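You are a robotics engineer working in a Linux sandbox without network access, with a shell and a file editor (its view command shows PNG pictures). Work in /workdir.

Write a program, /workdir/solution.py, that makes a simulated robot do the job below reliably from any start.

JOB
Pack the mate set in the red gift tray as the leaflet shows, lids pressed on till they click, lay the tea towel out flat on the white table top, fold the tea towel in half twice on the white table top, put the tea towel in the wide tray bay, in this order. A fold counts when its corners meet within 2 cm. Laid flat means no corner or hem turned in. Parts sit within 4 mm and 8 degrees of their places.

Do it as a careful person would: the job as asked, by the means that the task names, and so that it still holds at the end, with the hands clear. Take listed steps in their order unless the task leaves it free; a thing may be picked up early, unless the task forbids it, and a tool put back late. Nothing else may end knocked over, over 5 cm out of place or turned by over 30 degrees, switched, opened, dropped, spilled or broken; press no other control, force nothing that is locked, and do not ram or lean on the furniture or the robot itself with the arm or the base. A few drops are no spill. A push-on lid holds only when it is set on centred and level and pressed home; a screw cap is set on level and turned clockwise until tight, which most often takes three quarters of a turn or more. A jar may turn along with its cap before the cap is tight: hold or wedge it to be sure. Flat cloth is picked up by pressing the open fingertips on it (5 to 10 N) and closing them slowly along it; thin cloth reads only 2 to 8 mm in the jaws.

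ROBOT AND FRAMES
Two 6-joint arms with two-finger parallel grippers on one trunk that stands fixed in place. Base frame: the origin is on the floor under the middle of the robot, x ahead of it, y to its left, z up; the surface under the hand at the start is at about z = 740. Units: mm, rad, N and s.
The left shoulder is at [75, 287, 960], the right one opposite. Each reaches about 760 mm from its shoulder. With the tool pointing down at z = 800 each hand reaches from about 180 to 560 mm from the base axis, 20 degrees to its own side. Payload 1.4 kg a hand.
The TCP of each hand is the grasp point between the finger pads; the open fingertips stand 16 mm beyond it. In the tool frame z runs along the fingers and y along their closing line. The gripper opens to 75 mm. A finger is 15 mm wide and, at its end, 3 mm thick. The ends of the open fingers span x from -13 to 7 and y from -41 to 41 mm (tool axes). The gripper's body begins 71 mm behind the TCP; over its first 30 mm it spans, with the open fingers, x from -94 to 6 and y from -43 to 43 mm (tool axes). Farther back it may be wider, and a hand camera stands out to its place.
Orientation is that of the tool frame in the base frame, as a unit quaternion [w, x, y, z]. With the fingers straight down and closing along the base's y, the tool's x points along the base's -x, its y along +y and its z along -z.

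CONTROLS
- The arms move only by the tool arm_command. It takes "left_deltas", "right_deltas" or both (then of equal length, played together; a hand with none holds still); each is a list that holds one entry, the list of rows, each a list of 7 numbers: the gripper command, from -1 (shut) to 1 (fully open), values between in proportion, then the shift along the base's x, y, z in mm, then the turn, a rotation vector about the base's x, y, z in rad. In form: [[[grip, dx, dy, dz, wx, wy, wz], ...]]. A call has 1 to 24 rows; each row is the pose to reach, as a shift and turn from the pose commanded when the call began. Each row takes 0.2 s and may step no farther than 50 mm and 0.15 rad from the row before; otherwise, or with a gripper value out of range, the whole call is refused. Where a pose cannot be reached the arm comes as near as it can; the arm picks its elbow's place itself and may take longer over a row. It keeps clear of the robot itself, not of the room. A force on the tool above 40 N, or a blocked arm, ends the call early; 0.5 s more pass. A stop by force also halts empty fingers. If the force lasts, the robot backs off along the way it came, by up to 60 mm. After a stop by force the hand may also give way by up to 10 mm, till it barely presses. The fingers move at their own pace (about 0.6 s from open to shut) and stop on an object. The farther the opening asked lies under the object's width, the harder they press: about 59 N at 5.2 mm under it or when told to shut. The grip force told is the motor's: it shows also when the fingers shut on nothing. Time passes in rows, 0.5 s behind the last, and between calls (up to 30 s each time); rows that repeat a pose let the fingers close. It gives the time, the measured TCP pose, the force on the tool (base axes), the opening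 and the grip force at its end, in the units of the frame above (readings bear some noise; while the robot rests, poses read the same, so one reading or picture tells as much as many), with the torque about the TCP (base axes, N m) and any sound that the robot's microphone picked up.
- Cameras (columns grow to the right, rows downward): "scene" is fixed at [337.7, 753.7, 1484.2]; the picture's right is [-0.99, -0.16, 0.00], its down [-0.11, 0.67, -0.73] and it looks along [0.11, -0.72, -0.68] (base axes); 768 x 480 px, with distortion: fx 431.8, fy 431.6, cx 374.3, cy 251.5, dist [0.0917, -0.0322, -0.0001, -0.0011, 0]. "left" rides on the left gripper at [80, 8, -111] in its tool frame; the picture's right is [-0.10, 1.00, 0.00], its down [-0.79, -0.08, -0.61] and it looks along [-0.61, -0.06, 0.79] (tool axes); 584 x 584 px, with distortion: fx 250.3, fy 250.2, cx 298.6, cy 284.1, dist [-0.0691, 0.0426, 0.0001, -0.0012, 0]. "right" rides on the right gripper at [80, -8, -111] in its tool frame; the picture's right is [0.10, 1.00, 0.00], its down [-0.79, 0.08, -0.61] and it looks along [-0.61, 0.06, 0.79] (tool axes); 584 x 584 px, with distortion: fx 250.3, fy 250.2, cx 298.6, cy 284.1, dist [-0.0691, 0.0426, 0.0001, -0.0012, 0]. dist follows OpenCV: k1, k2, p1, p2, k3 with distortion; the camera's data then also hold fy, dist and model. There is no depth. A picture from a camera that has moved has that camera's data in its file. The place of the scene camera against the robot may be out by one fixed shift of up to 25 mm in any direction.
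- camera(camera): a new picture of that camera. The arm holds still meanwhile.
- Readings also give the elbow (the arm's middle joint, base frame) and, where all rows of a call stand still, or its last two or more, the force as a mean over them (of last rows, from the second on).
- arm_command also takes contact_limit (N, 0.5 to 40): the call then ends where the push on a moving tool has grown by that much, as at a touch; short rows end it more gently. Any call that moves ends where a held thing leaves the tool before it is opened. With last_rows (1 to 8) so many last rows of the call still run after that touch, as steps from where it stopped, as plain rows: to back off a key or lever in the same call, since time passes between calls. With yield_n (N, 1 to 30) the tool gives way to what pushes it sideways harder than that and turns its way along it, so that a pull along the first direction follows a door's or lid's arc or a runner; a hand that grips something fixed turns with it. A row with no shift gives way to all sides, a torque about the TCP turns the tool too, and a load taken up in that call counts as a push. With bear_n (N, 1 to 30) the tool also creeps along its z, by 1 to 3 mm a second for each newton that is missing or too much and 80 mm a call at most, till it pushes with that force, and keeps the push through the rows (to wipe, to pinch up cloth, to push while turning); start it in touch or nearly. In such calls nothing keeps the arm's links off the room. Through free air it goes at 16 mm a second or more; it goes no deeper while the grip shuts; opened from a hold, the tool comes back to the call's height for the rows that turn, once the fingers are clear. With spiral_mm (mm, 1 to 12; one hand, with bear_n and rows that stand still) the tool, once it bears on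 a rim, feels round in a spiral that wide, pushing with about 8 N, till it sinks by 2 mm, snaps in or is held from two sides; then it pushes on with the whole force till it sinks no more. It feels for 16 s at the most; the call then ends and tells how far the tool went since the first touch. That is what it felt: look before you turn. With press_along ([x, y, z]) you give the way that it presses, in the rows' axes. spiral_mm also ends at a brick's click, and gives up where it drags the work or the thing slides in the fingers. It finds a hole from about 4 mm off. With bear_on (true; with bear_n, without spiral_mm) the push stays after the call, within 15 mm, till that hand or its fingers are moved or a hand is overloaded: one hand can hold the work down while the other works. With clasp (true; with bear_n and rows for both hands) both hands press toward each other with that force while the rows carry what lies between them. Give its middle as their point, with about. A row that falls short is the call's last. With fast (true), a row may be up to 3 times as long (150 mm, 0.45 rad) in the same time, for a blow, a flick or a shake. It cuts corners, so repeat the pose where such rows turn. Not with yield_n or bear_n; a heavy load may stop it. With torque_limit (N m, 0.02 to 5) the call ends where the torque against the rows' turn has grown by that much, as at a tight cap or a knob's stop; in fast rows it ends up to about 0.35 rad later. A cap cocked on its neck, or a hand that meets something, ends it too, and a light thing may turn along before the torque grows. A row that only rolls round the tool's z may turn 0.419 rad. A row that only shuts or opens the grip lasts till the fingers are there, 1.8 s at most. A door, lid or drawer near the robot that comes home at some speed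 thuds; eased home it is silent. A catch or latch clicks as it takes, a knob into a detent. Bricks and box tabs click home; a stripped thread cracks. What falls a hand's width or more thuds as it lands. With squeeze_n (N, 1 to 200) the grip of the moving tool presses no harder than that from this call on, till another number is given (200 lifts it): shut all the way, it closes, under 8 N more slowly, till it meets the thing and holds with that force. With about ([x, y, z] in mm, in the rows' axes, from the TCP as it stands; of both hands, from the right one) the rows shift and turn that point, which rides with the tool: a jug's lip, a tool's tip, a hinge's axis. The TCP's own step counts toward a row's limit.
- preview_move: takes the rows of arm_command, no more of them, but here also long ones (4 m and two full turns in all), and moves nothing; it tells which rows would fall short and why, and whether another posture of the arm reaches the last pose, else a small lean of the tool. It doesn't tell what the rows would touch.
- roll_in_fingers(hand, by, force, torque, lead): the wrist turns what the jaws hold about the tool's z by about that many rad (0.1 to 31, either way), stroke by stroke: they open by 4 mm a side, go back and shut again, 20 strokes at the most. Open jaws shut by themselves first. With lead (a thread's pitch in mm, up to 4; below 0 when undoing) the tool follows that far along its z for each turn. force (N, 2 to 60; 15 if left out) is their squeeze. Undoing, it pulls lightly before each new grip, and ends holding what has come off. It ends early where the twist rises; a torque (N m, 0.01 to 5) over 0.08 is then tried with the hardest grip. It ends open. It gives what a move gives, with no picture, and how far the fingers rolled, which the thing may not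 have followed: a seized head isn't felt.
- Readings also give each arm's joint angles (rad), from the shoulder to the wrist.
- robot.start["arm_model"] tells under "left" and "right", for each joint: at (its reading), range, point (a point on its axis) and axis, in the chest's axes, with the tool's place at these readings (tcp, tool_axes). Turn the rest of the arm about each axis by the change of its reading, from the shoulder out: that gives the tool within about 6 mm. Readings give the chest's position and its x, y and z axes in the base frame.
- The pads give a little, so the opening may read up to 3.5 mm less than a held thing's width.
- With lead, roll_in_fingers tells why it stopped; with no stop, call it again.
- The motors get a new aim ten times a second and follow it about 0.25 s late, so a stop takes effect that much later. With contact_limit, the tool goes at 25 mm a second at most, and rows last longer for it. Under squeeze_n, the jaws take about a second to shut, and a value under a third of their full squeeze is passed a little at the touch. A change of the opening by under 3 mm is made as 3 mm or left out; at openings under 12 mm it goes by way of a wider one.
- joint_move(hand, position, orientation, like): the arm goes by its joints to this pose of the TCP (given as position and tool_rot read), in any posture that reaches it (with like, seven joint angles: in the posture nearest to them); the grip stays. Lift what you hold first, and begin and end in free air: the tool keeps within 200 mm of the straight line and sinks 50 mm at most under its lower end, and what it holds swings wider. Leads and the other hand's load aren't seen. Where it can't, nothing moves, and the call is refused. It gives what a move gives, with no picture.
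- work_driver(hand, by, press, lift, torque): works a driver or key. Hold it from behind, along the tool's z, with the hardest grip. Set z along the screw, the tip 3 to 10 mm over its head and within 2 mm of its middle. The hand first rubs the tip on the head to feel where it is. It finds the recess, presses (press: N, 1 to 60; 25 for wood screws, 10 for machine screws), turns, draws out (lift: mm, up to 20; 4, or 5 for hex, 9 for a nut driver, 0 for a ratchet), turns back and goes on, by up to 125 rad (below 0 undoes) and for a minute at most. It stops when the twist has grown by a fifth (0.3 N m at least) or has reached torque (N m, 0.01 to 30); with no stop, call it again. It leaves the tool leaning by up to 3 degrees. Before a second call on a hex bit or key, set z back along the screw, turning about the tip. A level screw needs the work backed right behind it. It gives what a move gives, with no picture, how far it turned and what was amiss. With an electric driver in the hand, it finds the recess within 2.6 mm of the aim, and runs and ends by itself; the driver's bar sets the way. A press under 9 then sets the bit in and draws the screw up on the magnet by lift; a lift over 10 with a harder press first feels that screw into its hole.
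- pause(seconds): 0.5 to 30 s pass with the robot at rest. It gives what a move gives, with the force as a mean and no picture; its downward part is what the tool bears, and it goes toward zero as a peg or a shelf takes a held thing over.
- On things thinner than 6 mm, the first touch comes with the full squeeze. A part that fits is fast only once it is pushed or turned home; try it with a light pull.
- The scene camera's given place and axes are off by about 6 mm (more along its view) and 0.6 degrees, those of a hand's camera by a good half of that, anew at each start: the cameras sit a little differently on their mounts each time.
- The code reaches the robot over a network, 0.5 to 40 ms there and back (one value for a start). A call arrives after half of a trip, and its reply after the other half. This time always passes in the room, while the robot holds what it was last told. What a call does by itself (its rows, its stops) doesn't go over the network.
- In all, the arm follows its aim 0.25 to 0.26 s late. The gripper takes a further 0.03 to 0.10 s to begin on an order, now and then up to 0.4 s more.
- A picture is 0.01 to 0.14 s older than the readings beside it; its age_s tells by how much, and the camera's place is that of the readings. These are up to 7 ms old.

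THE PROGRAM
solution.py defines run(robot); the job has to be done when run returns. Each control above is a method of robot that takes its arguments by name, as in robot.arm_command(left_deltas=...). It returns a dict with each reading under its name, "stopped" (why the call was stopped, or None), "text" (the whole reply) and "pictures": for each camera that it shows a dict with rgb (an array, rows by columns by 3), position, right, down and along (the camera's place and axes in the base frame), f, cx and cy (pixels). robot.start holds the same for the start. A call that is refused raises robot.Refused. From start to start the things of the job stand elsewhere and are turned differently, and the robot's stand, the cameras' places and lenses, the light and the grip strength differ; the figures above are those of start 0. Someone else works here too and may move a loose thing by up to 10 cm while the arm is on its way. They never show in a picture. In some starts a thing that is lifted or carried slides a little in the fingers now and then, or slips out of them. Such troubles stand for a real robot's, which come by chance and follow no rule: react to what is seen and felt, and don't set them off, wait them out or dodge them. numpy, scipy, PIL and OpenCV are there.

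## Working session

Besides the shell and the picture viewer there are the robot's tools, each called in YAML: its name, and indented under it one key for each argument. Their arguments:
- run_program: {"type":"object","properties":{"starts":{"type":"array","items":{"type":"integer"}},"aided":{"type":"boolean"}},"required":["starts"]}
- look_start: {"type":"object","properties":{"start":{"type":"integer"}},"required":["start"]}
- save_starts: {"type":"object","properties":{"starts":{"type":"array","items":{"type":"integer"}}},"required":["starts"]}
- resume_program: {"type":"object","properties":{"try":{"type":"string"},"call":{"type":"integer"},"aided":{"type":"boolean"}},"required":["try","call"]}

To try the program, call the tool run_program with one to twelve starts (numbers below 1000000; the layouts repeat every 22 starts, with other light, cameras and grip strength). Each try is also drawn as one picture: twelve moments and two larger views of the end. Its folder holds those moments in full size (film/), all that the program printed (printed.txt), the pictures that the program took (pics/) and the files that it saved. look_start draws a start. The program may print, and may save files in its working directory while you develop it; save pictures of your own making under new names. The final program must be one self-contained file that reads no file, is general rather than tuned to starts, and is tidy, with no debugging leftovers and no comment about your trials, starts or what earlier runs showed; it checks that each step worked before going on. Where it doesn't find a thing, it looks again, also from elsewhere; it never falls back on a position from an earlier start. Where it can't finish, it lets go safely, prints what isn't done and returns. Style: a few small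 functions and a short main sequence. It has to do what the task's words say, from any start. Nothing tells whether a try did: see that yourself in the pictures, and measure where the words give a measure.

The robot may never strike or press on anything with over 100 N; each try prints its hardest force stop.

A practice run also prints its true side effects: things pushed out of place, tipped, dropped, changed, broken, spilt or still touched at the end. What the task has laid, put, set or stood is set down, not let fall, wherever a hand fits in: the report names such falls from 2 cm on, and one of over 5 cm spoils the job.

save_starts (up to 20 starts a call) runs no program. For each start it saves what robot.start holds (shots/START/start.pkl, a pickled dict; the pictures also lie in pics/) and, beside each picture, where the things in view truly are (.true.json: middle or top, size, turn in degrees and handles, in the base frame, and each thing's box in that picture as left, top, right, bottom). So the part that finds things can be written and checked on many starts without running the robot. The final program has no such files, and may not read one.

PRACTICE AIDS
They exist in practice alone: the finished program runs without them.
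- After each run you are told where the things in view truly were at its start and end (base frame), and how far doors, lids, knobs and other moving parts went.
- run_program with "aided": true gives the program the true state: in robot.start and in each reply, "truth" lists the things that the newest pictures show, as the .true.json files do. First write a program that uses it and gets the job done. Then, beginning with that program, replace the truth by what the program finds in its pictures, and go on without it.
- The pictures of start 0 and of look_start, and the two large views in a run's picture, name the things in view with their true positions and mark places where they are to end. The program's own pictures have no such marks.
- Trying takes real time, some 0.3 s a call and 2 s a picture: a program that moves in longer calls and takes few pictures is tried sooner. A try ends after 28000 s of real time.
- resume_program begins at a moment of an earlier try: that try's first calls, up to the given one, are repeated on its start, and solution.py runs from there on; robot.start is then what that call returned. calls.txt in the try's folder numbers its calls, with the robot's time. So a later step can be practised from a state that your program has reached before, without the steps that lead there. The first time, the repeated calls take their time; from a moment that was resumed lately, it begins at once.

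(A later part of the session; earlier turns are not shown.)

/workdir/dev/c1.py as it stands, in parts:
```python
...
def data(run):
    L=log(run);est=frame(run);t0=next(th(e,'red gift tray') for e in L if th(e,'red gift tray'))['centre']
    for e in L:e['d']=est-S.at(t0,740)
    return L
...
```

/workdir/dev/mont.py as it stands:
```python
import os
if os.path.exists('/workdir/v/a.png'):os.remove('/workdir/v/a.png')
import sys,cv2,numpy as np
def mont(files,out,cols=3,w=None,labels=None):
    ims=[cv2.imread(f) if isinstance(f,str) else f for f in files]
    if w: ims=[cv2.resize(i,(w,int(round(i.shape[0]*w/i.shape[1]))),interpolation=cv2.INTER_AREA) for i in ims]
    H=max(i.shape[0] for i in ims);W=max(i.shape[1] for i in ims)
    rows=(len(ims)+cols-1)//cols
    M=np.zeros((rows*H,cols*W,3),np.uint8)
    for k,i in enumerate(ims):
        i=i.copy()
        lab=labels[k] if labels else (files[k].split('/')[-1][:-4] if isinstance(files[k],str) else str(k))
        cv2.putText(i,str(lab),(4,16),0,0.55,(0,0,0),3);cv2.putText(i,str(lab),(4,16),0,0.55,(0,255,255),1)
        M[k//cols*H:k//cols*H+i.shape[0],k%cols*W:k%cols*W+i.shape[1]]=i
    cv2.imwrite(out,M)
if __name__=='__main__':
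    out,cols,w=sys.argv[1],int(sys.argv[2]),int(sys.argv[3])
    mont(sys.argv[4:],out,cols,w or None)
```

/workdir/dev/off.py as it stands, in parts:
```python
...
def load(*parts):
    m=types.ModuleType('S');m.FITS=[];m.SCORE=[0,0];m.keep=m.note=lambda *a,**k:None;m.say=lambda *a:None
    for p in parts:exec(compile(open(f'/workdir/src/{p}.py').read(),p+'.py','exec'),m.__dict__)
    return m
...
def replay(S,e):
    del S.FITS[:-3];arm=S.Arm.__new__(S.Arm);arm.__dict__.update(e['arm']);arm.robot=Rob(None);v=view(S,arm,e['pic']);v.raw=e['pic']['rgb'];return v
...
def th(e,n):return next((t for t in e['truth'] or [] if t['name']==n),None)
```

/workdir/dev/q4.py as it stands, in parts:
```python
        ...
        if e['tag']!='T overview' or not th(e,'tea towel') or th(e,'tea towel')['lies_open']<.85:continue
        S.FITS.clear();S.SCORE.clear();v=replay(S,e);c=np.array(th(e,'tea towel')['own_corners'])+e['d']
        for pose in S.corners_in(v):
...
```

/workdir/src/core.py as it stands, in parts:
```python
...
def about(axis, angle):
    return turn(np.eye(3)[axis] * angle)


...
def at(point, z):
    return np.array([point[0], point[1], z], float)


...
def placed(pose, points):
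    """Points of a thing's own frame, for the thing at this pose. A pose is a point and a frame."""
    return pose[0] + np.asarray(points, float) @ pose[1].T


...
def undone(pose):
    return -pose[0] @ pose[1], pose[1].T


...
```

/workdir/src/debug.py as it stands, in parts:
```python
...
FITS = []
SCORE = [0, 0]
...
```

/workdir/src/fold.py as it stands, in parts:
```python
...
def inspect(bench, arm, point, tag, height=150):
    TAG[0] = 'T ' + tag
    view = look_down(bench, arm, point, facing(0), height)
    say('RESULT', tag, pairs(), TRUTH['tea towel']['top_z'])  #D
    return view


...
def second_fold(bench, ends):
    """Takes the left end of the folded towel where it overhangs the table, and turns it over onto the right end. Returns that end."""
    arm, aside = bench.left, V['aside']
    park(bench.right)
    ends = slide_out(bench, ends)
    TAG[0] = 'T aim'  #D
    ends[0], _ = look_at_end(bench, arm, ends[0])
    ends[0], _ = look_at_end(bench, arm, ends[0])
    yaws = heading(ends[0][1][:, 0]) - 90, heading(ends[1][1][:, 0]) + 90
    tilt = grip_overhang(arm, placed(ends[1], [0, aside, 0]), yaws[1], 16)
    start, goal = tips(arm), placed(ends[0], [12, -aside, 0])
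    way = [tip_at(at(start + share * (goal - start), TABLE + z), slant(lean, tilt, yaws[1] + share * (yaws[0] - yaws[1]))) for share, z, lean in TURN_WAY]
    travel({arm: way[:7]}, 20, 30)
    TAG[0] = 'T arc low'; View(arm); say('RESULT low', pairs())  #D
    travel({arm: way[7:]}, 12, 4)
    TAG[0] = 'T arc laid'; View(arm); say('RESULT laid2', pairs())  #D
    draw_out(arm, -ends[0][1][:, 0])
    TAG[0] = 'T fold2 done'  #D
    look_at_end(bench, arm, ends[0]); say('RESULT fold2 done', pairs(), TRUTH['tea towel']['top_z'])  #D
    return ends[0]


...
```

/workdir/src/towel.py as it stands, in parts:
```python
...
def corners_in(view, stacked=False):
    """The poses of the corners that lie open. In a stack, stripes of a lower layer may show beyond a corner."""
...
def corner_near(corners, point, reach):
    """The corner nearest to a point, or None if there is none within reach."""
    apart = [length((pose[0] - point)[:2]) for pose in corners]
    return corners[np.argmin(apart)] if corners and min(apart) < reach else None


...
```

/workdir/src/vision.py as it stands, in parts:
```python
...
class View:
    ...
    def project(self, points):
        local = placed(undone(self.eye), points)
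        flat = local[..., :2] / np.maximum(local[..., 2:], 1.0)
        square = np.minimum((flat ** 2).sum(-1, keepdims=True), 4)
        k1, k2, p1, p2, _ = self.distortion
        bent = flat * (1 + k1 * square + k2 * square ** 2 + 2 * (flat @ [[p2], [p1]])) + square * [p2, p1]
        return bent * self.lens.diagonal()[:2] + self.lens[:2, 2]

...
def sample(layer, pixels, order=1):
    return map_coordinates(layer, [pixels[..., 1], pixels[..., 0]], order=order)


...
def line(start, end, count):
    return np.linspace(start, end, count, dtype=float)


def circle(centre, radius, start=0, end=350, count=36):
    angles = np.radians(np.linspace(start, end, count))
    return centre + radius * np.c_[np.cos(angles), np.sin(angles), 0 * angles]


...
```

```bash
cd /workdir; sed -n 60,330p src/pack.py; cat src/x4.py; sed -n 85,127p src/tray.py
```

```text
    def find_tray_again(self):
        rise(self.arm, 930)
        for *offset, yaw, tilt in TRAY_LOOKS[self.arm.name]:
            if pose := find_tray(look_from(self.arm, self.tray[0] + offset + 40 * UP, yaw, tilt), self.tray[0], 0.45):
                return self.place_tray(pose)
        raise Trouble("the tray is not to be seen")


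def clearance(pose, tops):
    """How far the hand and its camera's view stay from the table, the robot and parts with these tops."""
    centres = placed(pose, HAND_BALLS[:, :3])
    offsets = centres[:, None] - tops
    apart = np.hypot(np.maximum(length(offsets[..., :2]) - RADIUS, 0), np.maximum(offsets[..., 2], 0))
    return min(off_base(pose), (np.c_[apart, centres[:, 2] - TABLE + 8].min(1) - HAND_BALLS[:, 3]).min())


def handiest(arm, poses, tops):
    """Of these poses of the hand, the least awkward one that is in reach and clear of the other parts."""
    def cost(pose):
        joints = np.degrees(arm.joints(*pose))
        lean = np.degrees(np.arccos(-pose[1][2, 2]))
        return lean + 0.15 * abs(joints[5]) + 0.2 * abs(joints[4]) + 4 * max(0, 12 - clearance(pose, tops))

    poses = [(p, f) for p, f in poses if arm.reaches(p, f, 0.07) and arm.reaches(p + 50 * UP, f)]
    if not poses:
        raise Trouble(f"it is out of the {arm.name} hand's reach")
    return min(poses, key=cost)


def rise(arm, height):
    if arm.point[2] < height - 5:
        move(arm, at(arm.point, height), within=20)


def cross_to(arm, goal, tops, hanging):
    """Takes the hand, and what hangs that far below it, over the parts that stand in its way."""
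    way = line(arm.point, goal[0], 20)
    in_way = length(way[:, None, :2] - tops[:, :2]).min(0) < 90
    height = max(max([TABLE + 36, *tops[in_way, 2]]) + 14 + hanging, goal[0][2])
    return travel({arm: [(at(arm.point, max(height, arm.point[2])), arm.frame), (at(goal[0], height), goal[1]), goal]})


def grip_on(point, frame):
    return point - frame @ PAD, frame


def come_over(bench, key):
    """Brings the open hand over a part, following it if it is moved. Returns the frame for the grip, or None."""
    arm, kind = bench.arm, key[0]
    for _ in range(5):
        before = bench.poses[key]
        point = placed(before, GRIP_HEIGHTS[kind] * UP)
        frames = [facing(arm.bearing(point) + yaw, tilt) for yaw in range(-60, 61, 10) for tilt in range(0, 56, 3)]
        hand, frame = handiest(arm, [grip_on(point, frame) for frame in frames], bench.tops(key))
        hover = at(hand, before[0][2] + HEIGHTS[kind] + 45) + 20 * unit(at(frame[:, 0], 0))
        cross_to(arm, (hover, frame), bench.tops(), 20)
        TAG[0] = 'hover ' + ' '.join(key)  #D
        if key not in bench.look_for(View(arm), [other for other in bench.poses if other == key or other[0] != "lid" and other not in bench.packed]):
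            return None
        if length(bench.poses[key][0] - before[0]) < 15:
            return frame
    return None


def take(bench, key):
    """Grips a part. Returns its pose in the hand, or None."""
    arm, kind = bench.arm, key[0]
    arm.gap = 72
    if (frame := come_over(bench, key)) is None:
        return None
    for above in (HEIGHTS[kind] - GRIP_HEIGHTS[kind] + 16, 0):
        before = bench.poses[key]
        move(arm, *grip_on(placed(before, GRIP_HEIGHTS[kind] * UP) + above * UP, frame), step=15, within=4)
        TAG[0] = 'at ' + ' '.join(key)  #D
        if bench.look_for(View(arm), [key]) and length(bench.poses[key][0] - before[0]) > 15:
            return None
    move(arm, *grip_on(placed(bench.poses[key], GRIP_HEIGHTS[kind] * UP), frame), within=4)
    fingers({arm: 0}, rows=4)
    if not holds(arm):
        return None
    held = joined(undone(arm.pose()), bench.poses[key])
    held = held[0] - [0, placed(held, GRIP_HEIGHTS[kind] * UP)[1], 0], held[1]
    TAG[0] = 'shut ' + ' '.join(key)  #D
    return in_hand(View(arm), key, held, 0.55)


def holds(arm):
    return 44 < arm.opening < 60


def in_hand(view, key, held, least):
    """The pose of a held part in the hand: as the picture shows it if it does, else as it was."""
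    pose, share = settle(view, *key, joined(view.hand, held), [3, 3, 2, 2, 2, 0] if key[0] == "tin" else [2, 2, 1, 1, 1, 0])
    seen = joined(undone(view.hand), pose)
    say('in_hand', seen[0], seen[0] - held[0], np.degrees(turn_vector(seen[1] @ held[1].T)), round(share, 2))  #D
    return seen if share > least else held


def way_in(kind, seat, forward_way):
    """Poses and pushes that lead a part into its seat. A tin goes in tipped, its leading edge first."""
    if kind == "lid":
        return [((placed(seat, z * UP), seat[1]), push) for z, push in
                ((14, 0), (11, 0), (8, 0), (6, 1), (4, 3), (2, 6), (1, 10), (1, 15), (1, 20), (0, 24), (0, 28), (0, 28), (0, 28))]
    if kind == "cup":
        return [((placed(seat, z * UP), seat[1]), push) for z, push in zip(np.linspace(28, -1, 12), np.linspace(0, 3, 12))]
    steps = [(-4.5, 27, 10, 0), (-4.5, 18, 10, 0), (2, 15.5, 10, 1), (2, 12, 0, 2), (0, -1, 0, 3), (0, -1, 0, 3)]
    way = []
    for ahead, height, tip, push in [steps[0], *np.vstack([line(*pair, 5)[1:] for pair in zip(steps, steps[1:])])][:-2]:
        tipped = turn(np.cross(UP, forward_way) * np.radians(tip))
        way.append(((placed(seat, height * UP) + (RADIUS + ahead) * forward_way - tipped @ forward_way * RADIUS, tipped @ seat[1]), push))
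    return way


def put_in(bench, key, held):
    """Carries a held part to its seat and puts it in. Tells whether it went home."""
    arm, kind = bench.arm, key[0]
    tops, seat = bench.tops(key, ("tin", key[1])), bench.seat(key)
    spun = [joined((seat[0], about(2, np.radians(spin))), undone(held)) for spin in range(0, 360, 8)]
    spin = seat[1].T @ handiest(arm, spun, tops)[1] @ held[1]

    def rows_for(tray):
        seat = joined(bench.seat(key, tray), (np.zeros(3), spin))
        way = way_in(kind, seat, -unit(at(joined(seat, undone(held))[1][:, 0], 0)))
        return [joined(pose, undone(held)) for pose, _ in way], [push for _, push in way]

    for attempt in range(5):
        point, frame = rows_for(bench.tray)[0][0]
        if length((point - arm.point)[:2]) > 25:
            cross_to(arm, (point + 14 * UP, frame), bench.tops(key), arm.point[2] - joined(arm.pose(), held)[0][2] + 4)
        else:
            move(arm, at(arm.point, point[2] + 8), step=15)
        for look in range(5):
            if not holds(arm):
                return False
            TAG[0] = 'over ' + ' '.join(key)  #D
            view = View(arm)
            held = in_hand(view, key, held, 0.6 if kind == "tin" else 0.8)
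            bench.poses[key] = joined(view.hand, held)
            if not (tray := bench.tray_in(view)):
                bench.find_tray_again()
                break
            rows, pushes = rows_for(tray)
            miss = placed(rows[0], held[0]) - bench.poses[key][0]
            say('miss', miss, true_miss(key))  #D
            if look == 4 or length(miss[:2]) < 2 and abs(miss[2]) < 6:
                reply = play({arm: rows}, pushes=pushes)
                short = joined(arm.pose(), held)[0][2] - bench.seat(key, tray)[0][2]
                say('short', short)  #D
                ease(arm)
                if "snap" in reply["text"] if kind == "lid" else short < 5 and holds(arm):
                    return True
                break
            move(arm, *rows[0], step=10, within=20)
    return False


def let_go(arm, gap):
    fingers({arm: gap})
    move(arm, arm.point + 55 * UP, step=20, within=20)


def pack_part(bench, key):
    arm = bench.arm
    for _ in range(5):
        if key not in bench.poses:
            bench.survey([key])
        if key in bench.poses and (held := take(bench, key)) and put_in(bench, key, held):
            TAG[0] = 'in ' + ' '.join(key); View(arm); say('true', true_miss(key))  #D
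            let_go(arm, 68)
            TAG[0] = 'done ' + ' '.join(key); View(arm); say('DONE', key, true_miss(key))  #D
            bench.packed.append(key)
            bench.poses[key] = bench.seat(key)
            return
        if holds(arm) and arm.gap < 40:
            raise Trouble(f"the {key[1]} {key[0]} does not go home")
        let_go(arm, 72)
        bench.poses.pop(key, None)
    raise Trouble(f"the {key[1]} {key[0]} could not be picked up")


def rolled(bench, straw, held):
    """The handiest pose of the hand that holds the straw so; the straw may roll about its own axis."""
    poses = [joined((straw[0], straw[1] @ about(0, np.radians(roll))), undone(held)) for roll in range(-40, 41, 2)]
    return handiest(bench.arm, poses, bench.tops())


def find_straw(bench):
    for *offset, yaw, tilt in SURVEY_LOOKS[1:] + SURVEY_LOOKS[:1]:
        view = look_from(bench.arm, placed(bench.tray, offset), yaw, tilt)
        for height in (30, 9):
            if straw := spot_straw(view, placed(bench.tray, [130, -40, height]), 300):
                return straw
    raise Trouble("the straw is not to be seen")


def take_straw(bench, straw):
    """Grips the straw. Returns its pose in the hand, or None."""
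    arm = bench.arm
    arm.gap = 36
    for above in (55, 22):
        point, frame = rolled(bench, straw, STRAW_GRIP)
        cross_to(arm, (point + above * UP, frame), bench.tops(), 20)
        TAG[0] = 'hover straw'  #D
        before, straw = straw, spot_straw(View(arm), straw[0], 60)
        say('straw', straw and straw[0], SCORE)  #D
        if not straw or above < 30 and length(straw[0] - before[0]) > 15:
            return None
    move(arm, *rolled(bench, straw, STRAW_GRIP), step=10, within=3)
    fingers({arm: 0}, rows=4)
    held = joined(undone(arm.pose()), straw)
    return (held[0] * [1, 0, 1], STRAW_GRIP[1]) if arm.opening > 3 else None


def lay_straw(bench, held):
    """Lays the held straw in the clips."""
    arm = bench.arm
    point, frame = rolled(bench, joined(bench.tray, STRAW_SEAT), held)
    cross_to(arm, (point + 22 * UP, frame), bench.tops(), 25)
    for look in range(5):
        if arm.opening < 3:
            return
        TAG[0] = 'over straw'  #D
        view = View(arm)
        straw, share = fit([view], straw_outline, joined(view.hand, held), [4, 0.5, 1.5, 0, 2, 0.5], (10, 4, 2))
        held = joined(undone(view.hand), straw) if share > 0.3 else held
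        view.hide(placed(straw, np.vstack([circle([x, 0, 0], 8) for x in (-75, 72)])))
        if not (tray := bench.tray_in(view)):
            bench.find_tray_again()
            return lay_straw(bench, held)
        point, frame = rolled(bench, joined(tray, STRAW_SEAT), held)
        say('miss', point - arm.point, held[0], share, true_miss('straw'))  #D
        if look and length((point - arm.point)[:2]) < 1.5:
            break
        move(arm, point + 11 * UP, frame, step=10, within=20)
    play({arm: [(point + z * UP, frame) for z in (8, 5, 2, 0, -2, -2)]}, pushes=0)
    ease(arm)


def pack_straw(bench):
    arm, straw = bench.arm, None
    for _ in range(5):
        if held := take_straw(bench, straw or find_straw(bench)):
            lay_straw(bench, held)
        let_go(arm, 30)
        TAG[0] = 'done straw'  #D
        view = View(arm)
        straw = spot_straw(view, placed(bench.tray, STRAW_SEAT[0]), 40)
        seat = joined(bench.tray_in(view) or bench.tray, STRAW_SEAT)
        say('DONE straw', straw and placed(undone(seat), straw[0]), SCORE, true_miss('straw'))  #D
        if straw and length((straw[0] - seat[0])[:2]) < 2.6 and straw[1][:, 0] @ seat[1][:, 0] > 0.997:
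            return
    raise Trouble("the straw does not lie in its clips")


def pack_set(bench):
    bench.survey(PARTS)
    for key in PARTS:
        pack_part(bench, key)
    pack_straw(bench)


def main(robot):
    L, R = Arm(robot, 'left'), Arm(robot, 'right')
    TAG[0] = 'cal'
    bench = Bench(R, calibrate(R))
    move(L, [330, 250, 1020], facing(0, 10))
    TAG[0] = 'survey'
    pack_set(bench)
    TAG[0] = 'end'
    look_from(R, bench.tray[0] + [-50, -60, 240], 0, 0)
    TAG[0] = 'leaflet'
    look_from(R, np.array([500, -100, 960.]), 15, 65)
    look_from(R, np.array([540, -60, 930.]), 15, 60)


def calibrate_arm(arm, sightings, tray):
    """Finds the arm's errors, and the tray's pose unless given, from (joint angles, tray as the camera saw it)."""
    spread = np.r_[np.radians([1, 1, 1, 3, 3, 3]), 10, 10, 10, np.radians([0.4] * 3)]

    def tray_for(x):
        return tray or (at(x[12:14] * 300, TABLE), about(2, x[14] / 10))

    def misses(x):
        return np.array([(placed(joined(arm.eye(q, x[:12] * spread), seen), TRAY_CORNERS)
                          - placed(tray_for(x), TRAY_CORNERS)).ravel() for q, seen in sightings])

    x, scatter = np.zeros(15), np.full((len(sightings), 1), 10.0)
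    for _ in range(4):
        x = least_squares(lambda x: np.r_[(misses(x) / scatter).ravel(), x], x).x
        scatter = 2.5 + (misses(x) ** 2).mean(1, keepdims=True) / 2.5
    arm.errors = x[:12] * spread
    return tray_for(x), np.abs(misses(x)).max(1)


def look_from(arm, point, yaw, tilt):
    move(arm, point, arm.leaned(point, facing(yaw, tilt)), step=45, within=30)
    return View(arm)


def calibrate(arm, tray=None):
    """Looks at the tray from several sides and learns the arm's errors from it. Returns the tray's pose."""
    centre = tray[0] if tray else np.array([330.0, -340.0, TABLE])
    views, sightings = [], []
    for *offset, yaw, tilt in TRAY_LOOKS[arm.name] * 2:
        views.append(look_from(arm, centre + offset, yaw, tilt))
        seen = find_tray(views[-1], centre)
        say('tray', seen and seen[0], FITS[-1][1].sum() if FITS else '')  #D
        if seen:
            sightings.append((views[-1].q, joined(undone(views[-1].eye), seen)))
            centre = calibrate_arm(arm, sightings, tray)[0][0]
        if len(sightings) == 4:
            calibrate_camera(arm, views)
            found, misses = calibrate_arm(arm, sightings, tray)
            say('cal', found[0], np.degrees(arm.errors[:6]), arm.errors[6:9], arm.lens_shift, misses)  #D
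            return found
    raise Trouble(f"the {arm.name} camera does not find the tray")
```

```bash
cd /workdir/dev; cat > q5.py <<'EOF'
import pickle,numpy as np,cv2
from mont import mont
np.set_printoptions(precision=1,suppress=True,linewidth=200)
D=pickle.load(open('ear.pkl','rb'))
D=[d for d in D if d['dist']<330 and d['free'][30:80,30:80].mean()>.98]
ins=np.array([d['inset'][:2] for d in D]);z=np.array([d['z'] for d in D]);off=np.array([d['off'][:2] for d in D])
m=off.sum(1)/2**.5
print(len(D),np.percentile(m,[5,25,50,75,90,95]))
order=np.argsort(-m);ims=[];labs=[]
sel=list(order[:48])+list(order[48::len(order)//24][:24])
for i in sel:
    d=D[i];im=np.clip((d['rgb'][15:100,15:100,::-1]-.5)*300,0,255).astype(np.uint8);im=cv2.resize(im,None,fx=2,fy=2,interpolation=cv2.INTER_CUBIC)
    cv2.circle(im,(50,50),2,(0,0,255),-1);cv2.circle(im,(int(50+2*d['off'][1]),int(50+2*d['off'][0])),2,(255,0,0),-1)
    ims.append(im);labs.append(f"{m[i]:.0f} z{z[i]:.0f} {'h' if d['hem'] else '-'}")
mont(ims,'/workdir/v/a.png',12,150,labs)
EOF
python3 q5.py
```

```text
Traceback (most recent call last):
  File "/workdir/dev/q5.py", line 7, in <module>
    m=off.sum(1)/2**.5
      ~~~~~~~^^^
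numpy.exceptions.AxisError: axis 1 is out of bounds for array of dimension 1
```

View /workdir/v/a.png

```text
The path /workdir/v/a.png does not exist. Please provide a valid path.
```

```bash
cd /workdir/dev; python3 - <<'EOF'
import pickle,numpy as np
D=pickle.load(open('ear.pkl','rb'))
print(np.percentile([d['dist'] for d in D],[5,25,50,75,95]),np.percentile([d['free'][30:80,30:80].mean() for d in D],[5,25,50,75]))
EOF
sed -i "s/d\['dist'\]<330/d['dist']<440/" q5.py; python3 q5.py
```

```text
[386.0362543  454.73778419 524.88539222 594.81741089 654.91664891] [1. 1. 1. 1.]
177 [-7.2 -1.9  5.6 14.7 31.3 41.7]
```

View /workdir/v/a.png

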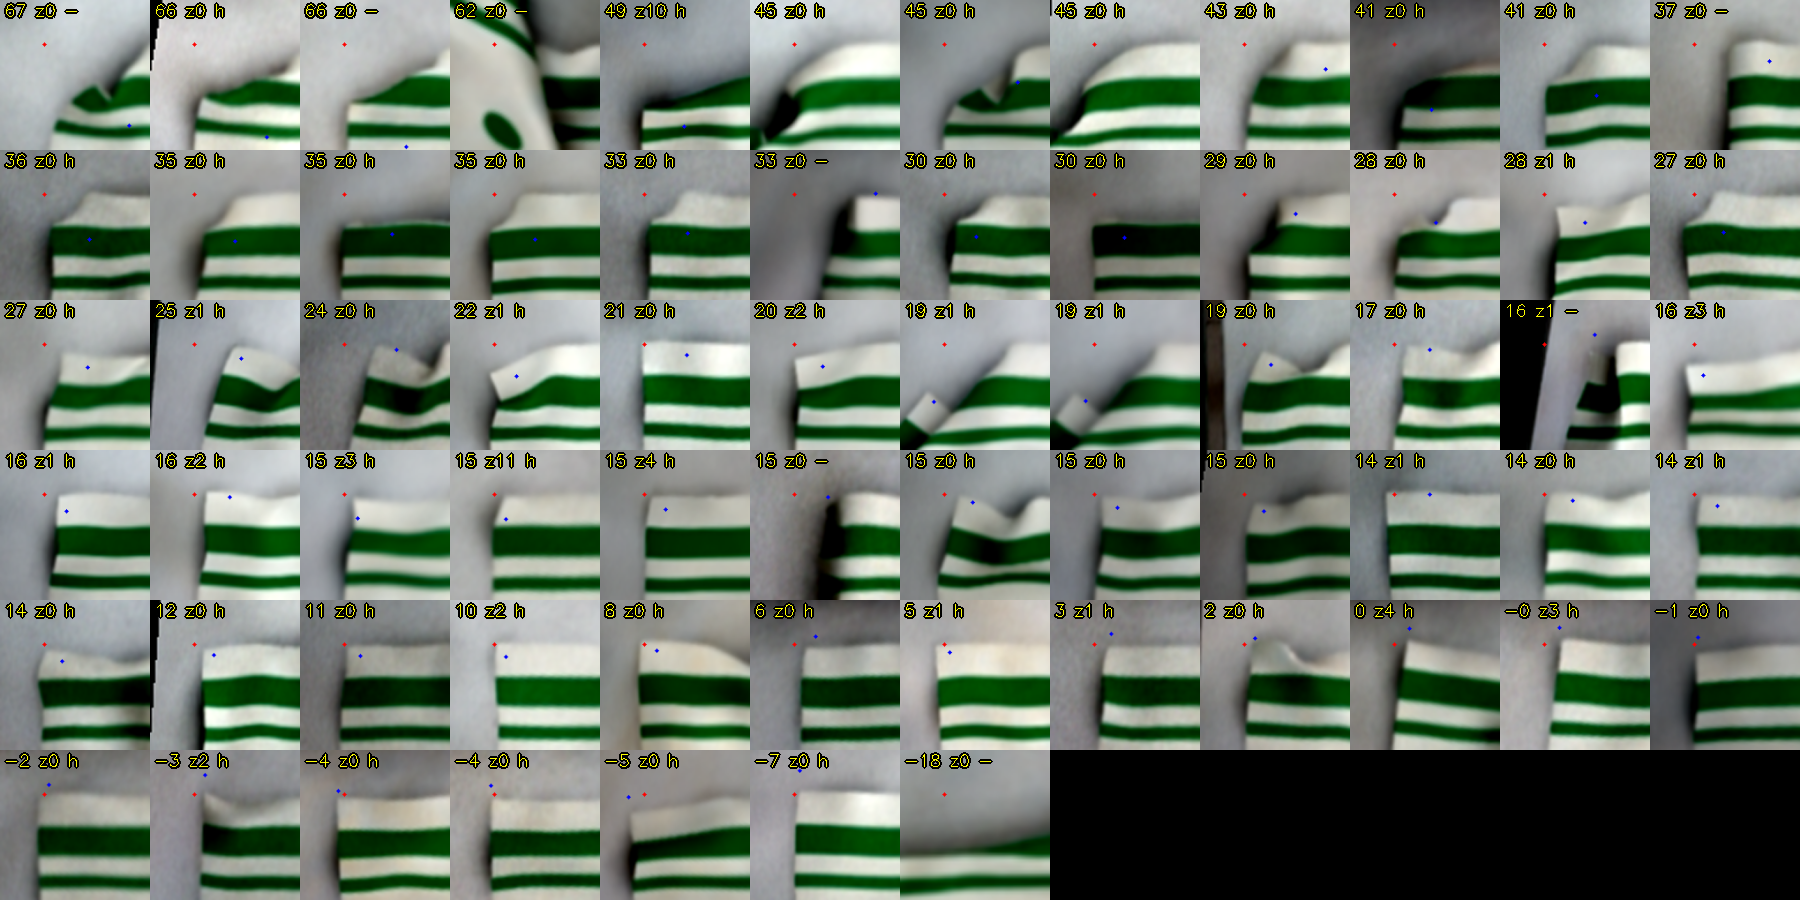

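```bash
cd /workdir/dev; cat > q5.py <<'EOF'
import pickle,numpy as np,cv2,sys
from mont import mont
np.set_printoptions(precision=2,suppress=True,linewidth=200)
D=pickle.load(open('ear.pkl','rb'))
D=[d for d in D if d['dist']<520 and d['free'][20:100,20:100].mean()>.98 and d['hem']]
def score(d,W=3.5):
    r,g,b=np.moveaxis(np.log(d['rgb']+.02),2,0)
    green=(2*g-r-b>.42)
    st=np.argwhere(green[58:76])[:,1];y0=int(np.percentile(st,3))-1
    x0=int(np.percentile(np.argwhere(green[40:80,y0+20:y0+45])[:,0],3))+40-19 if green[40:80,y0+20:y0+45].any() else 40
    L=g+W*((r+g)/2-b)
    table=np.median(np.r_[L[x0-14:x0-6,y0-12:y0+25].ravel(),L[x0-14:x0+14,y0-14:y0-6].ravel()])
    white=np.percentile(L[98:110,y0+4:y0+30],70)
    t=(L-table)/(white-table)
    return np.clip(t[x0+3:x0+11,y0+4:y0+12],-.2,1).mean(),white-table,x0,y0
m=np.array([d['off'][:2].sum()/2**.5 for d in D])
for W in (2,3.5,6,10):
    s=np.array([score(d,W)[:2] for d in D])
    print(W,len(D),'open',np.percentile(s[m<14,0],[1,3,10,25,50]),'tuck',(m>28).sum(),np.percentile(s[m>28,0],[50,75,90,97]),'contrast',np.percentile(s[:,1],[1,10,50]))
s=np.array([score(d,6)[0] for d in D]);ims=[];labs=[]
order=np.argsort(s);order=order[(s[order]>.05)&(s[order]<.62)]
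print(len(order),(s<=.05).sum())
for i in order[np.linspace(0,len(order)-1,60).astype(int)]:
    d=D[i];im=np.clip((d['rgb'][15:100,15:100,::-1]-.5)*300,0,255).astype(np.uint8);im=cv2.resize(im,None,fx=2,fy=2,interpolation=cv2.INTER_CUBIC)
    _,_,x0,y0=score(d);cv2.rectangle(im,(2*(y0+4-15),2*(x0+3-15)),(2*(y0+12-15),2*(x0+11-15)),(0,0,255))
    ims.append(im);labs.append(f"{s[i]:.2f} m{m[i]:.0f}")
mont(ims,'/workdir/v/a.png',12,140,labs)
EOF
python3 q5.py
```

```text
2 359 open [-0.13  0.36  0.63  0.76  0.88] tuck 21 [-0.13 -0.01  0.04  0.16] contrast [0.06 0.15 0.21]
3.5 359 open [0.06 0.46 0.69 0.78 0.89] tuck 21 [-0.09  0.02  0.06  0.17] contrast [0.09 0.19 0.26]
6 359 open [0.26 0.55 0.7  0.79 0.89] tuck 21 [-0.06  0.03  0.17  0.2 ] contrast [0.11 0.25 0.35]
10 359 open [0.39 0.52 0.68 0.78 0.9 ] tuck 21 [-0.02  0.09  0.19  0.26] contrast [0.14 0.34 0.48]
24 24
```

View /workdir/v/a.png

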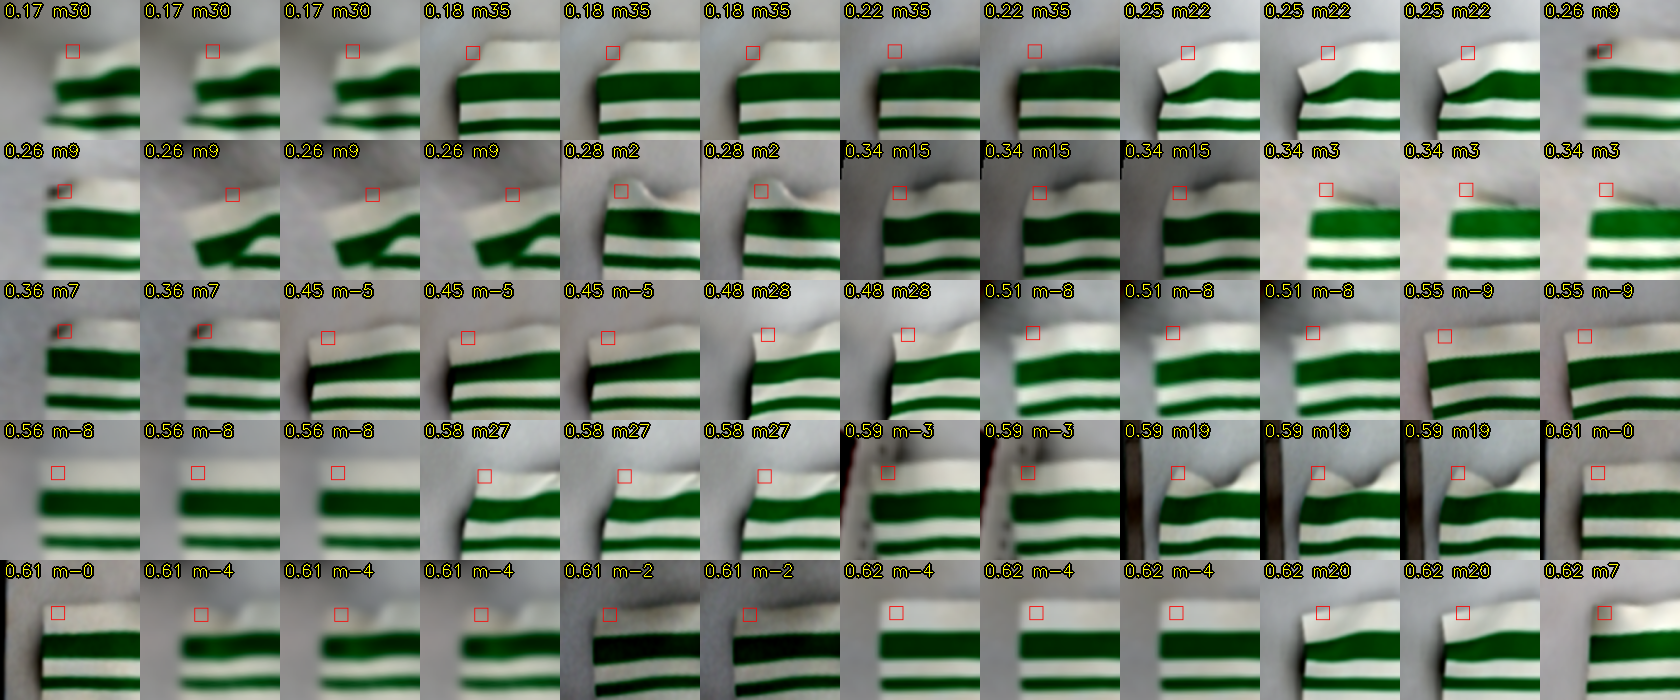

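```bash
cd /workdir/dev; cat > q6.py <<'EOF'
"""collects rectified stack patches"""
from c1 import *
S=load('core','vision','tray','towel','hands')
out=[]
for run in sorted(map(os.path.basename,glob.glob('/workdir/runs/04[3-9]_*'))):
    try:L=data(run)
    except Exception as ex:continue
    first={}
    for i,e in enumerate(L):
        if e['tag'] in('T slide','T fold2 done'):first.setdefault(e['tag'],i)
        if e['tag']=='T aim' and 'T fold2 done' not in first:first['T aim']=i
    for tag,i in first.items():
        e=L[i]
        if not th(e,'tea towel'):continue
        S.FITS.clear();S.SCORE.clear();v=replay(S,e);c=np.array(th(e,'tea towel')['own_corners'])+e['d']
        ys=np.argsort(c[:,1]);K=ys[2:] if tag=='T slide' else ys[:2] if tag=='T aim' else ys
        g=c[K].mean(0) if len(K)==2 else c[ys[0]]
        pose=S.corner_near(S.corners_in(v,True),g,70)
        ok=bool(pose)
        if not ok:pose=(S.at(g,742),S.about(2,np.radians(-90)) if tag=='T slide' else S.about(2,np.radians(90))@S.about(0,np.pi))
        x,y=np.meshgrid(np.arange(-60,290.),np.arange(-50,230.),indexing='ij');P=S.placed(pose,np.dstack([x,y,0*x]));uv=v.project(P)
        out.append(dict(run=run,i=i,tag=tag,ok=ok,K=K,pose=pose,c=S.placed(S.undone(pose),c),z=c[:,2]-741,score=list(S.SCORE),
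              rgb=np.float16(np.dstack([S.sample(v.rgb[...,j],uv) for j in range(3)])),free=S.sample(v.free,uv,0)))
pickle.dump(out,open('stack.pkl','wb'));print(len(out),sum(o['ok'] for o in out))
EOF
time timeout 500 python3 q6.py
cat > q7.py <<'EOF'
import pickle,numpy as np,cv2,sys
from mont import mont
D=pickle.load(open('stack.pkl','rb'));ims=[];labs=[]
for d in D:
    if d['tag'] not in sys.argv[1].split(',') or d['run']<sys.argv[2]:continue
    im=np.clip((np.float32(d['rgb'][:200,:,::-1])-.35)*260,0,255).astype(np.uint8);im=cv2.resize(im,None,fx=2,fy=2,interpolation=cv2.INTER_CUBIC)
    cv2.line(im,(100,120),(160,120),(0,0,255));cv2.line(im,(100,120),(100,180),(0,0,255))
    c=d['c'][d['K']];z=d['z'][d['K']]
    for p in c:cv2.circle(im,(int(100+2*p[1]),int(120+2*p[0])),3,(255,0,0),-1)
    from scipy.spatial.distance import pdist
    ims.append(im);labs.append(f"{d['run'][1:3]}_{d['run'][9:]} {d['tag'][2]} {'' if d['ok'] else 'NO'} {pdist(c).max():.0f}")
mont(ims,'/workdir/v/a.png',int(sys.argv[3]),int(sys.argv[4]),labs)
EOF
python3 q7.py "T slide,T aim" 048 6 320
```

```text
72 60
real	0m32.474s
user	0m28.320s
sys	0m1.121s
```

View /workdir/v/a.png

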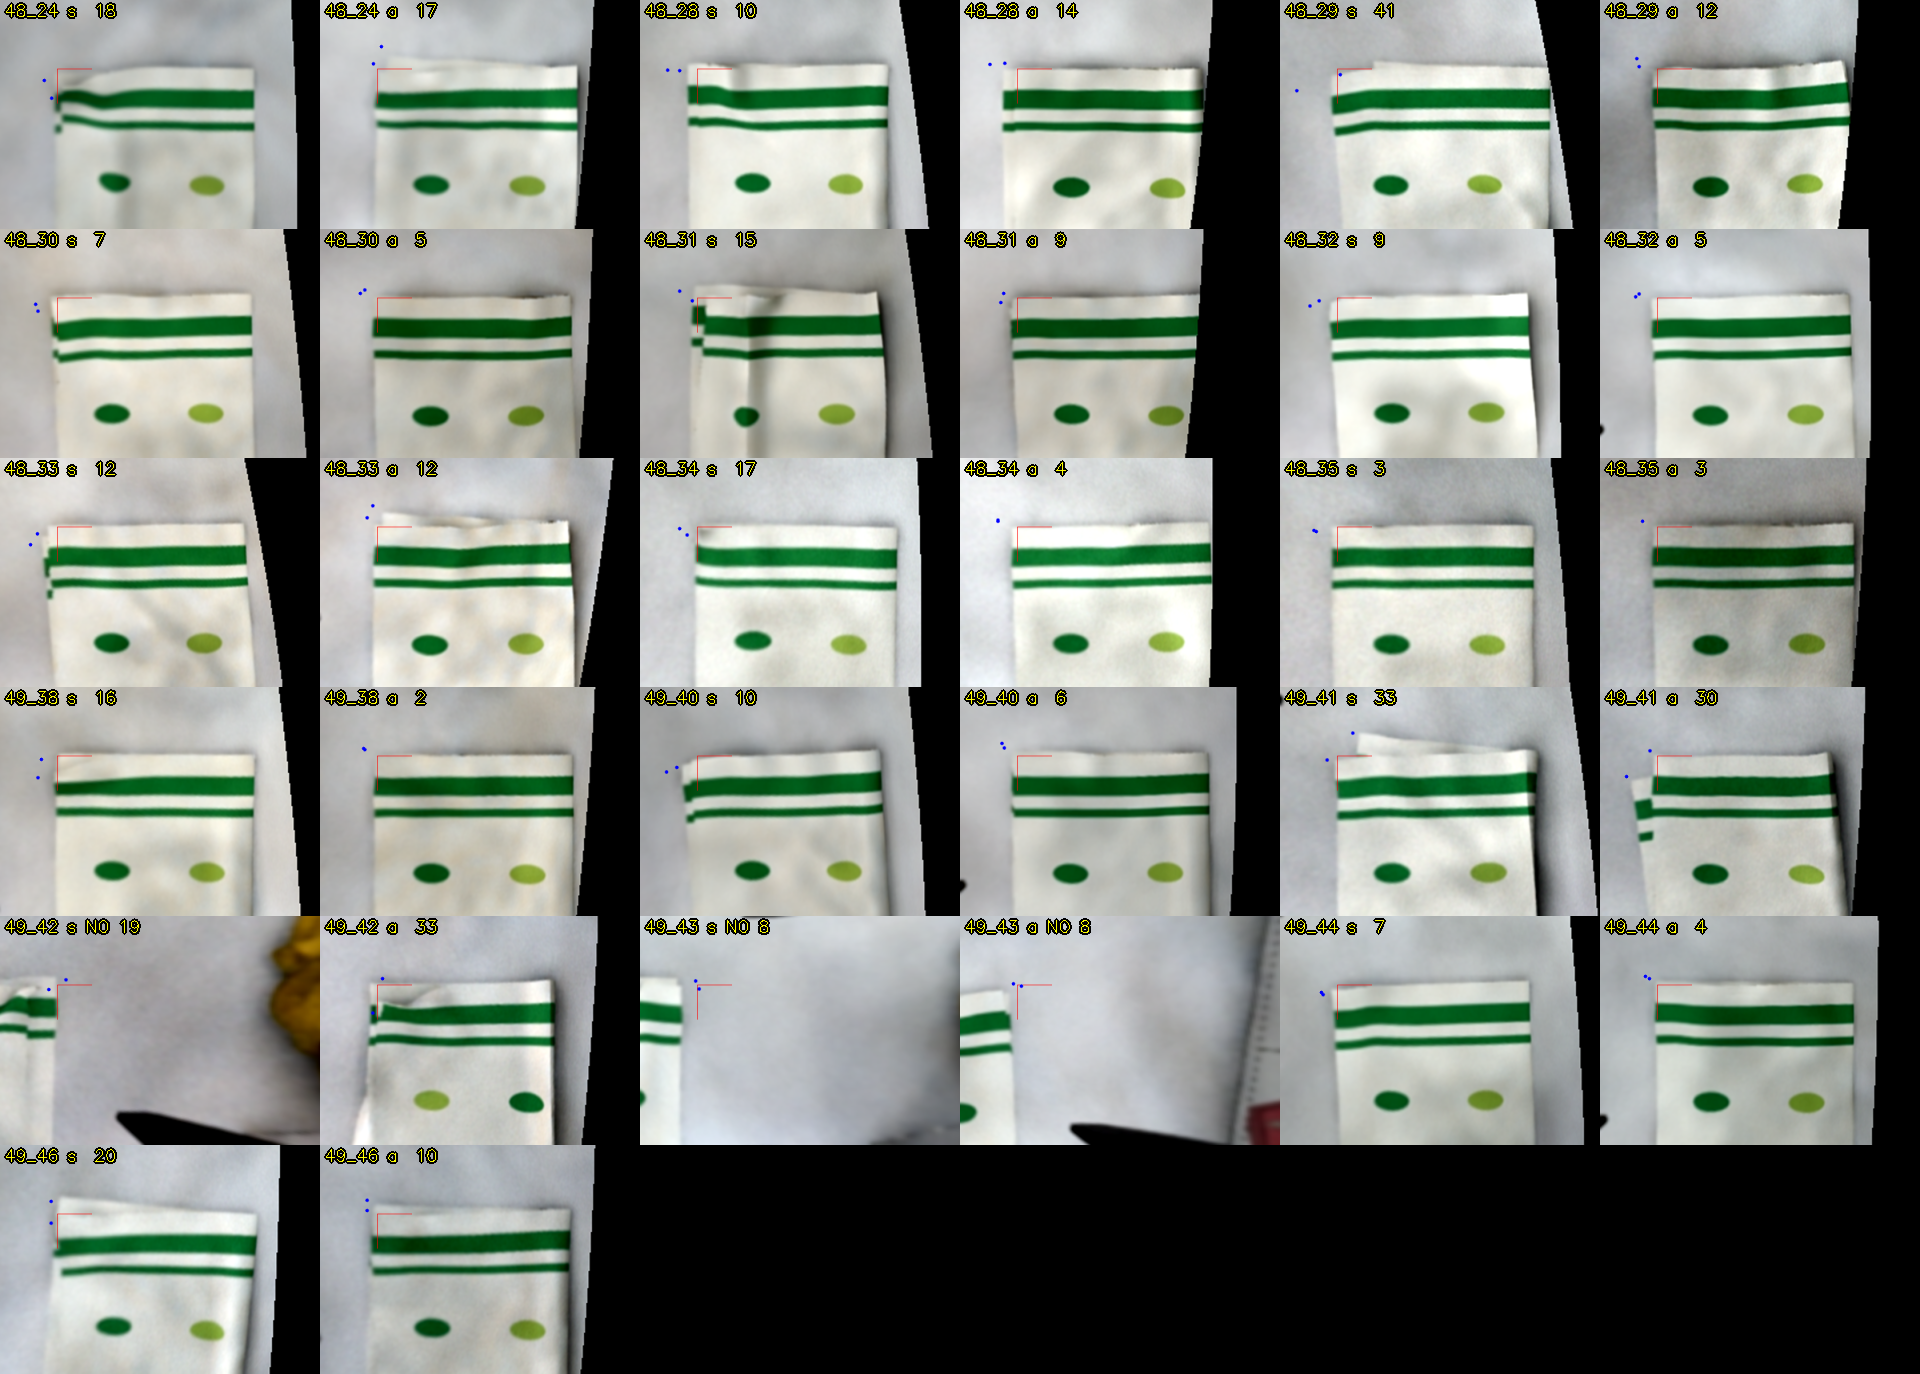

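```bash
cd /workdir/dev; cat > q8.py <<'EOF'
import pickle,numpy as np,cv2,sys
np.set_printoptions(precision=1,suppress=True,linewidth=200)
D=pickle.load(open('stack.pkl','rb'))
for d in D:
    if not d['ok'] or d['tag'] not in sys.argv[1]:continue
    r,g,b=np.moveaxis(np.log(np.float32(d['rgb'])+.02),2,0)
    green=(2*g-r-b>.42)&(g-r>-.03)&(g-b>.12)&(g>-1.9)&(d['free']>0)
    ys=np.argwhere(green[45:125])[:,1]-50;lo,hi=np.percentile(ys,[.4,99.6])
    L=g+6*((r+g)/2-b)
    prof=L[:80,50+12:50+40].mean(1);table=np.median(prof[15:30]);white=np.percentile(L[120:135,60:120],60)
    t=np.clip((prof-table)/(white-table),0,1)
    sil=-(np.clip((t[25:66]-.25)/.3,0,1).sum()-6)
    K=d['K'];c=d['c'][K];z=d['z'][K]
    if len(K)==2:
        top=[k for k in range(2) if K[k] in((0,1) if d['run'] not in('048_start31','049_start42') else (2,3))][0]
        off=c[1-top]-c[top]
        print(d['run'],d['tag'][2],'true low-top',off[:2],f'| sil {sil:5.1f} far {lo:5.1f} crease {hi:5.1f} len {hi-lo:5.1f}',z)
    else:print(d['run'],(c-c[3])[:3,:2].round().astype(int).tolist(),f'| sil {sil:5.1f} far {lo:5.1f} crease {hi:5.1f} len {hi-lo:5.1f}',z)
EOF
python3 q8.py "T slide,T aim"; python3 q8.py "T fold2 done"; python3 q7.py "T fold2 done" 048 5 380
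```

```text
047_start26 s true low-top [ 6.9 20.8] | sil  -0.2 far  -4.0 crease 167.0 len 171.0 [0. 0.]
047_start26 a true low-top [-8.9 38.6] | sil   2.4 far   3.0 crease 186.0 len 183.0 [0. 2.]
047_start32 s true low-top [ 4. 19.] | sil   0.6 far  -1.0 crease 175.0 len 176.0 [0. 0.]
047_start32 a true low-top [-11.6  42.4] | sil   0.9 far  -1.0 crease 173.0 len 174.0 [3. 8.]
047_start39 s true low-top [ 6.6 57.7] | sil  -1.5 far  -8.0 crease 183.0 len 191.0 [0. 0.]
047_start39 a true low-top [-13.2  73.1] | sil   3.0 far   2.0 crease 187.0 len 185.0 [0. 5.]
047_start5 s true low-top [ 5.1 23.5] | sil   0.7 far  -6.0 crease 173.0 len 179.0 [0. 0.]
047_start5 a true low-top [-6.1 35. ] | sil   2.2 far   0.0 crease 177.0 len 177.0 [3. 1.]
047_start50 s true low-top [-13.8  79. ] | sil   1.4 far  -8.0 crease 179.0 len 187.0 [0. 0.]
047_start50 a true low-top [ 2.  25.1] | sil  -0.0 far   3.0 crease 168.0 len 165.0 [2. 0.]
047_start56 s true low-top [-0.1 45.1] | sil   2.0 far   1.0 crease 186.0 len 185.0 [1. 0.]
047_start56 a true low-top [-4.1 46.8] | sil   3.4 far  -1.0 crease 178.0 len 179.0 [0. 0.]
047_start60 s true low-top [-26.2  53.1] | sil   6.0 far   3.0 crease 190.0 len 187.0 [0. 0.]
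047_start60 a true low-top [ 0.8 22.1] | sil   5.5 far  -2.0 crease 174.0 len 176.0 [1. 0.]
047_start66 s true low-top [-4.7 43.8] | sil  -0.7 far  -6.0 crease 171.0 len 177.0 [0. 0.]
047_start66 a true low-top [ 0.6 23. ] | sil   0.4 far   1.0 crease 174.0 len 173.0 [0. 0.]
047_start72 s true low-top [-11.1  62.4] | sil   0.8 far  -6.0 crease 177.0 len 183.0 [0. 0.]
047_start72 a true low-top [ 1.6 28. ] | sil   0.9 far   3.0 crease 178.0 len 175.0 [2. 0.]
048_start24 s true low-top [-15.3  -6.2] | sil   5.5 far   1.0 crease 171.0 len 170.0 [7. 0.]
048_start24 a true low-top [-15.1   6.8] | sil  -9.6 far   0.2 crease 174.0 len 173.8 [0. 5.]
048_start28 s true low-top [ -0.6 -10. ] | sil  -2.4 far  -7.0 crease 166.0 len 173.0 [3. 0.]
048_start28 a true low-top [  1.2 -13. ] | sil   0.6 far -12.0 crease 161.0 len 173.0 [4. 0.]
048_start29 s true low-top [-14.1  38. ] | sil   0.4 far  -3.0 crease 185.0 len 188.0 [0. 0.]
048_start29 a true low-top [6.9 2.2] | sil  -0.0 far  -3.0 crease 167.0 len 170.0 [10.  0.]
048_start30 s true low-top [-6. -2.] | sil  -2.9 far  -3.0 crease 169.0 len 172.0 [6. 2.]
048_start30 a true low-top [ 3.2 -3.9] | sil  -2.0 far  -2.0 crease 169.0 len 171.0 [1. 0.]
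048_start31 s true low-top [ 8.7 11.3] | sil -10.6 far  -4.0 crease 161.0 len 165.0 [5. 0.]
048_start31 a true low-top [-8.1  2.7] | sil   0.5 far  -4.0 crease 155.0 len 159.0 [6. 4.]
048_start32 s true low-top [-4.6  8.2] | sil  -0.8 far  -4.0 crease 167.0 len 171.0 [1. 0.]
048_start32 a true low-top [ 2.3 -2.8] | sil   0.1 far  -3.0 crease 168.0 len 171.0 [4. 0.]
048_start33 s true low-top [ 9.6 -6.2] | sil  -1.0 far -10.0 crease 164.0 len 174.0 [0. 2.]
048_start33 a true low-top [-10.8   5.4] | sil  -9.3 far  -2.0 crease 169.0 len 171.0 [0. 3.]
048_start34 s true low-top [-5.4 -6.7] | sil  -1.6 far   0.0 crease 173.0 len 173.0 [15.  0.]
048_start34 a true low-top [1.  0.1] | sil   0.9 far  -3.0 crease 168.0 len 171.0 [4. 0.]
048_start35 s true low-top [-1. -2.] | sil  -0.1 far  -3.0 crease 171.0 len 174.0 [2. 0.]
048_start35 a true low-top [0. 0.] | sil  -0.7 far  -3.0 crease 171.0 len 174.0 [3. 0.]
049_start38 s true low-top [-16.    2.8] | sil  -2.3 far   0.0 crease 171.0 len 171.0 [2. 1.]
049_start38 a true low-top [-1. -1.] | sil  -1.2 far  -1.0 crease 170.0 len 171.0 [0. 2.]
049_start40 s true low-top [ 4. -9.] | sil   0.5 far -10.0 crease 160.0 len 170.0 [0. 0.]
049_start40 a true low-top [-3.9 -2.3] | sil  -4.4 far  -3.0 crease 167.0 len 170.0 [0. 4.]
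049_start41 s true low-top [-23.6  22.4] | sil -17.8 far   1.0 crease 172.0 len 171.0 [0. 0.]
049_start41 a true low-top [ 22.6 -20.3] | sil   1.0 far -18.0 crease 155.0 len 173.0 [0. 0.]
049_start42 a true low-top [-30.2   8.4] | sil  -0.4 far  -5.0 crease 154.0 len 159.0 [ 0. 10.]
049_start44 s true low-top [2.1 1.9] | sil   2.4 far  -1.0 crease 167.0 len 168.0 [0. 6.]
049_start44 a true low-top [-1.8 -3.1] | sil  -2.0 far  -1.0 crease 171.0 len 172.0 [0. 2.]
049_start46 s true low-top [-19.1   0.4] | sil -12.6 far   1.0 crease 172.0 len 171.0 [5. 0.]
049_start46 a true low-top [-9.  -0.3] | sil  -5.6 far  -4.0 crease 167.0 len 171.0 [0. 5.]
048_start28 [[-23, 11], [-22, -2], [-2, 5]] | sil -18.1 far  -2.0 crease 171.0 len 173.0 [5. 0. 3. 6.]
048_start29 [[-17, 8], [-10, 10], [-8, 36]] | sil  -7.6 far -31.0 crease 141.0 len 172.0 [10.  0.  8.  2.]
048_start30 [[-4, -17], [0, -20], [-2, 6]] | sil  -5.0 far -14.0 crease 156.0 len 170.0 [1. 0. 3. 5.]
048_start31 [[-20, -2], [-12, -4], [-2, -3]] | sil -17.3 far  -3.0 crease 170.0 len 173.0 [ 6.  4.  5. 13.]
048_start32 [[-21, -31], [-19, -34], [-3, -25]] | sil -12.9 far  -1.0 crease 170.0 len 171.0 [ 5.  0. 15.  3.]
048_start34 [[-12, 0], [-11, 1], [-4, 3]] | sil  -9.7 far  -1.0 crease 172.0 len 173.0 [2. 0. 3. 8.]
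048_start35 [[-3, 0], [-3, 0], [-2, 1]] | sil  -2.6 far  -2.0 crease 173.0 len 175.0 [2. 0. 4. 6.]
049_start38 [[-10, 0], [-9, 0], [-3, -4]] | sil  -8.1 far  -0.6 crease 176.0 len 176.6 [0. 2. 4. 6.]
049_start40 [[-19, 0], [-15, 2], [-10, 4]] | sil -14.3 far   0.0 crease 177.0 len 177.0 [ 0.  5.  8. 11.]
049_start41 [[-52, 23], [-37, -2], [-22, 20]] | sil   6.0 far -12.0 crease 162.0 len 174.0 [0. 2. 0. 0.]
049_start42 [[-29, 9], [-26, -10], [-23, 3]] | sil  -0.0 far   0.0 crease 169.0 len 169.0 [ 0. 27. 21.  8.]
049_start43 [[-196, -44], [-194, -49], [-175, -40]] | sil -18.0 far  -6.4 crease 161.0 len 167.4 [ 3.  0.  4. 30.]
049_start44 [[-12, -4], [-10, 0], [-7, -1]] | sil  -6.7 far   2.0 crease 176.0 len 174.0 [0. 2. 5. 8.]
```

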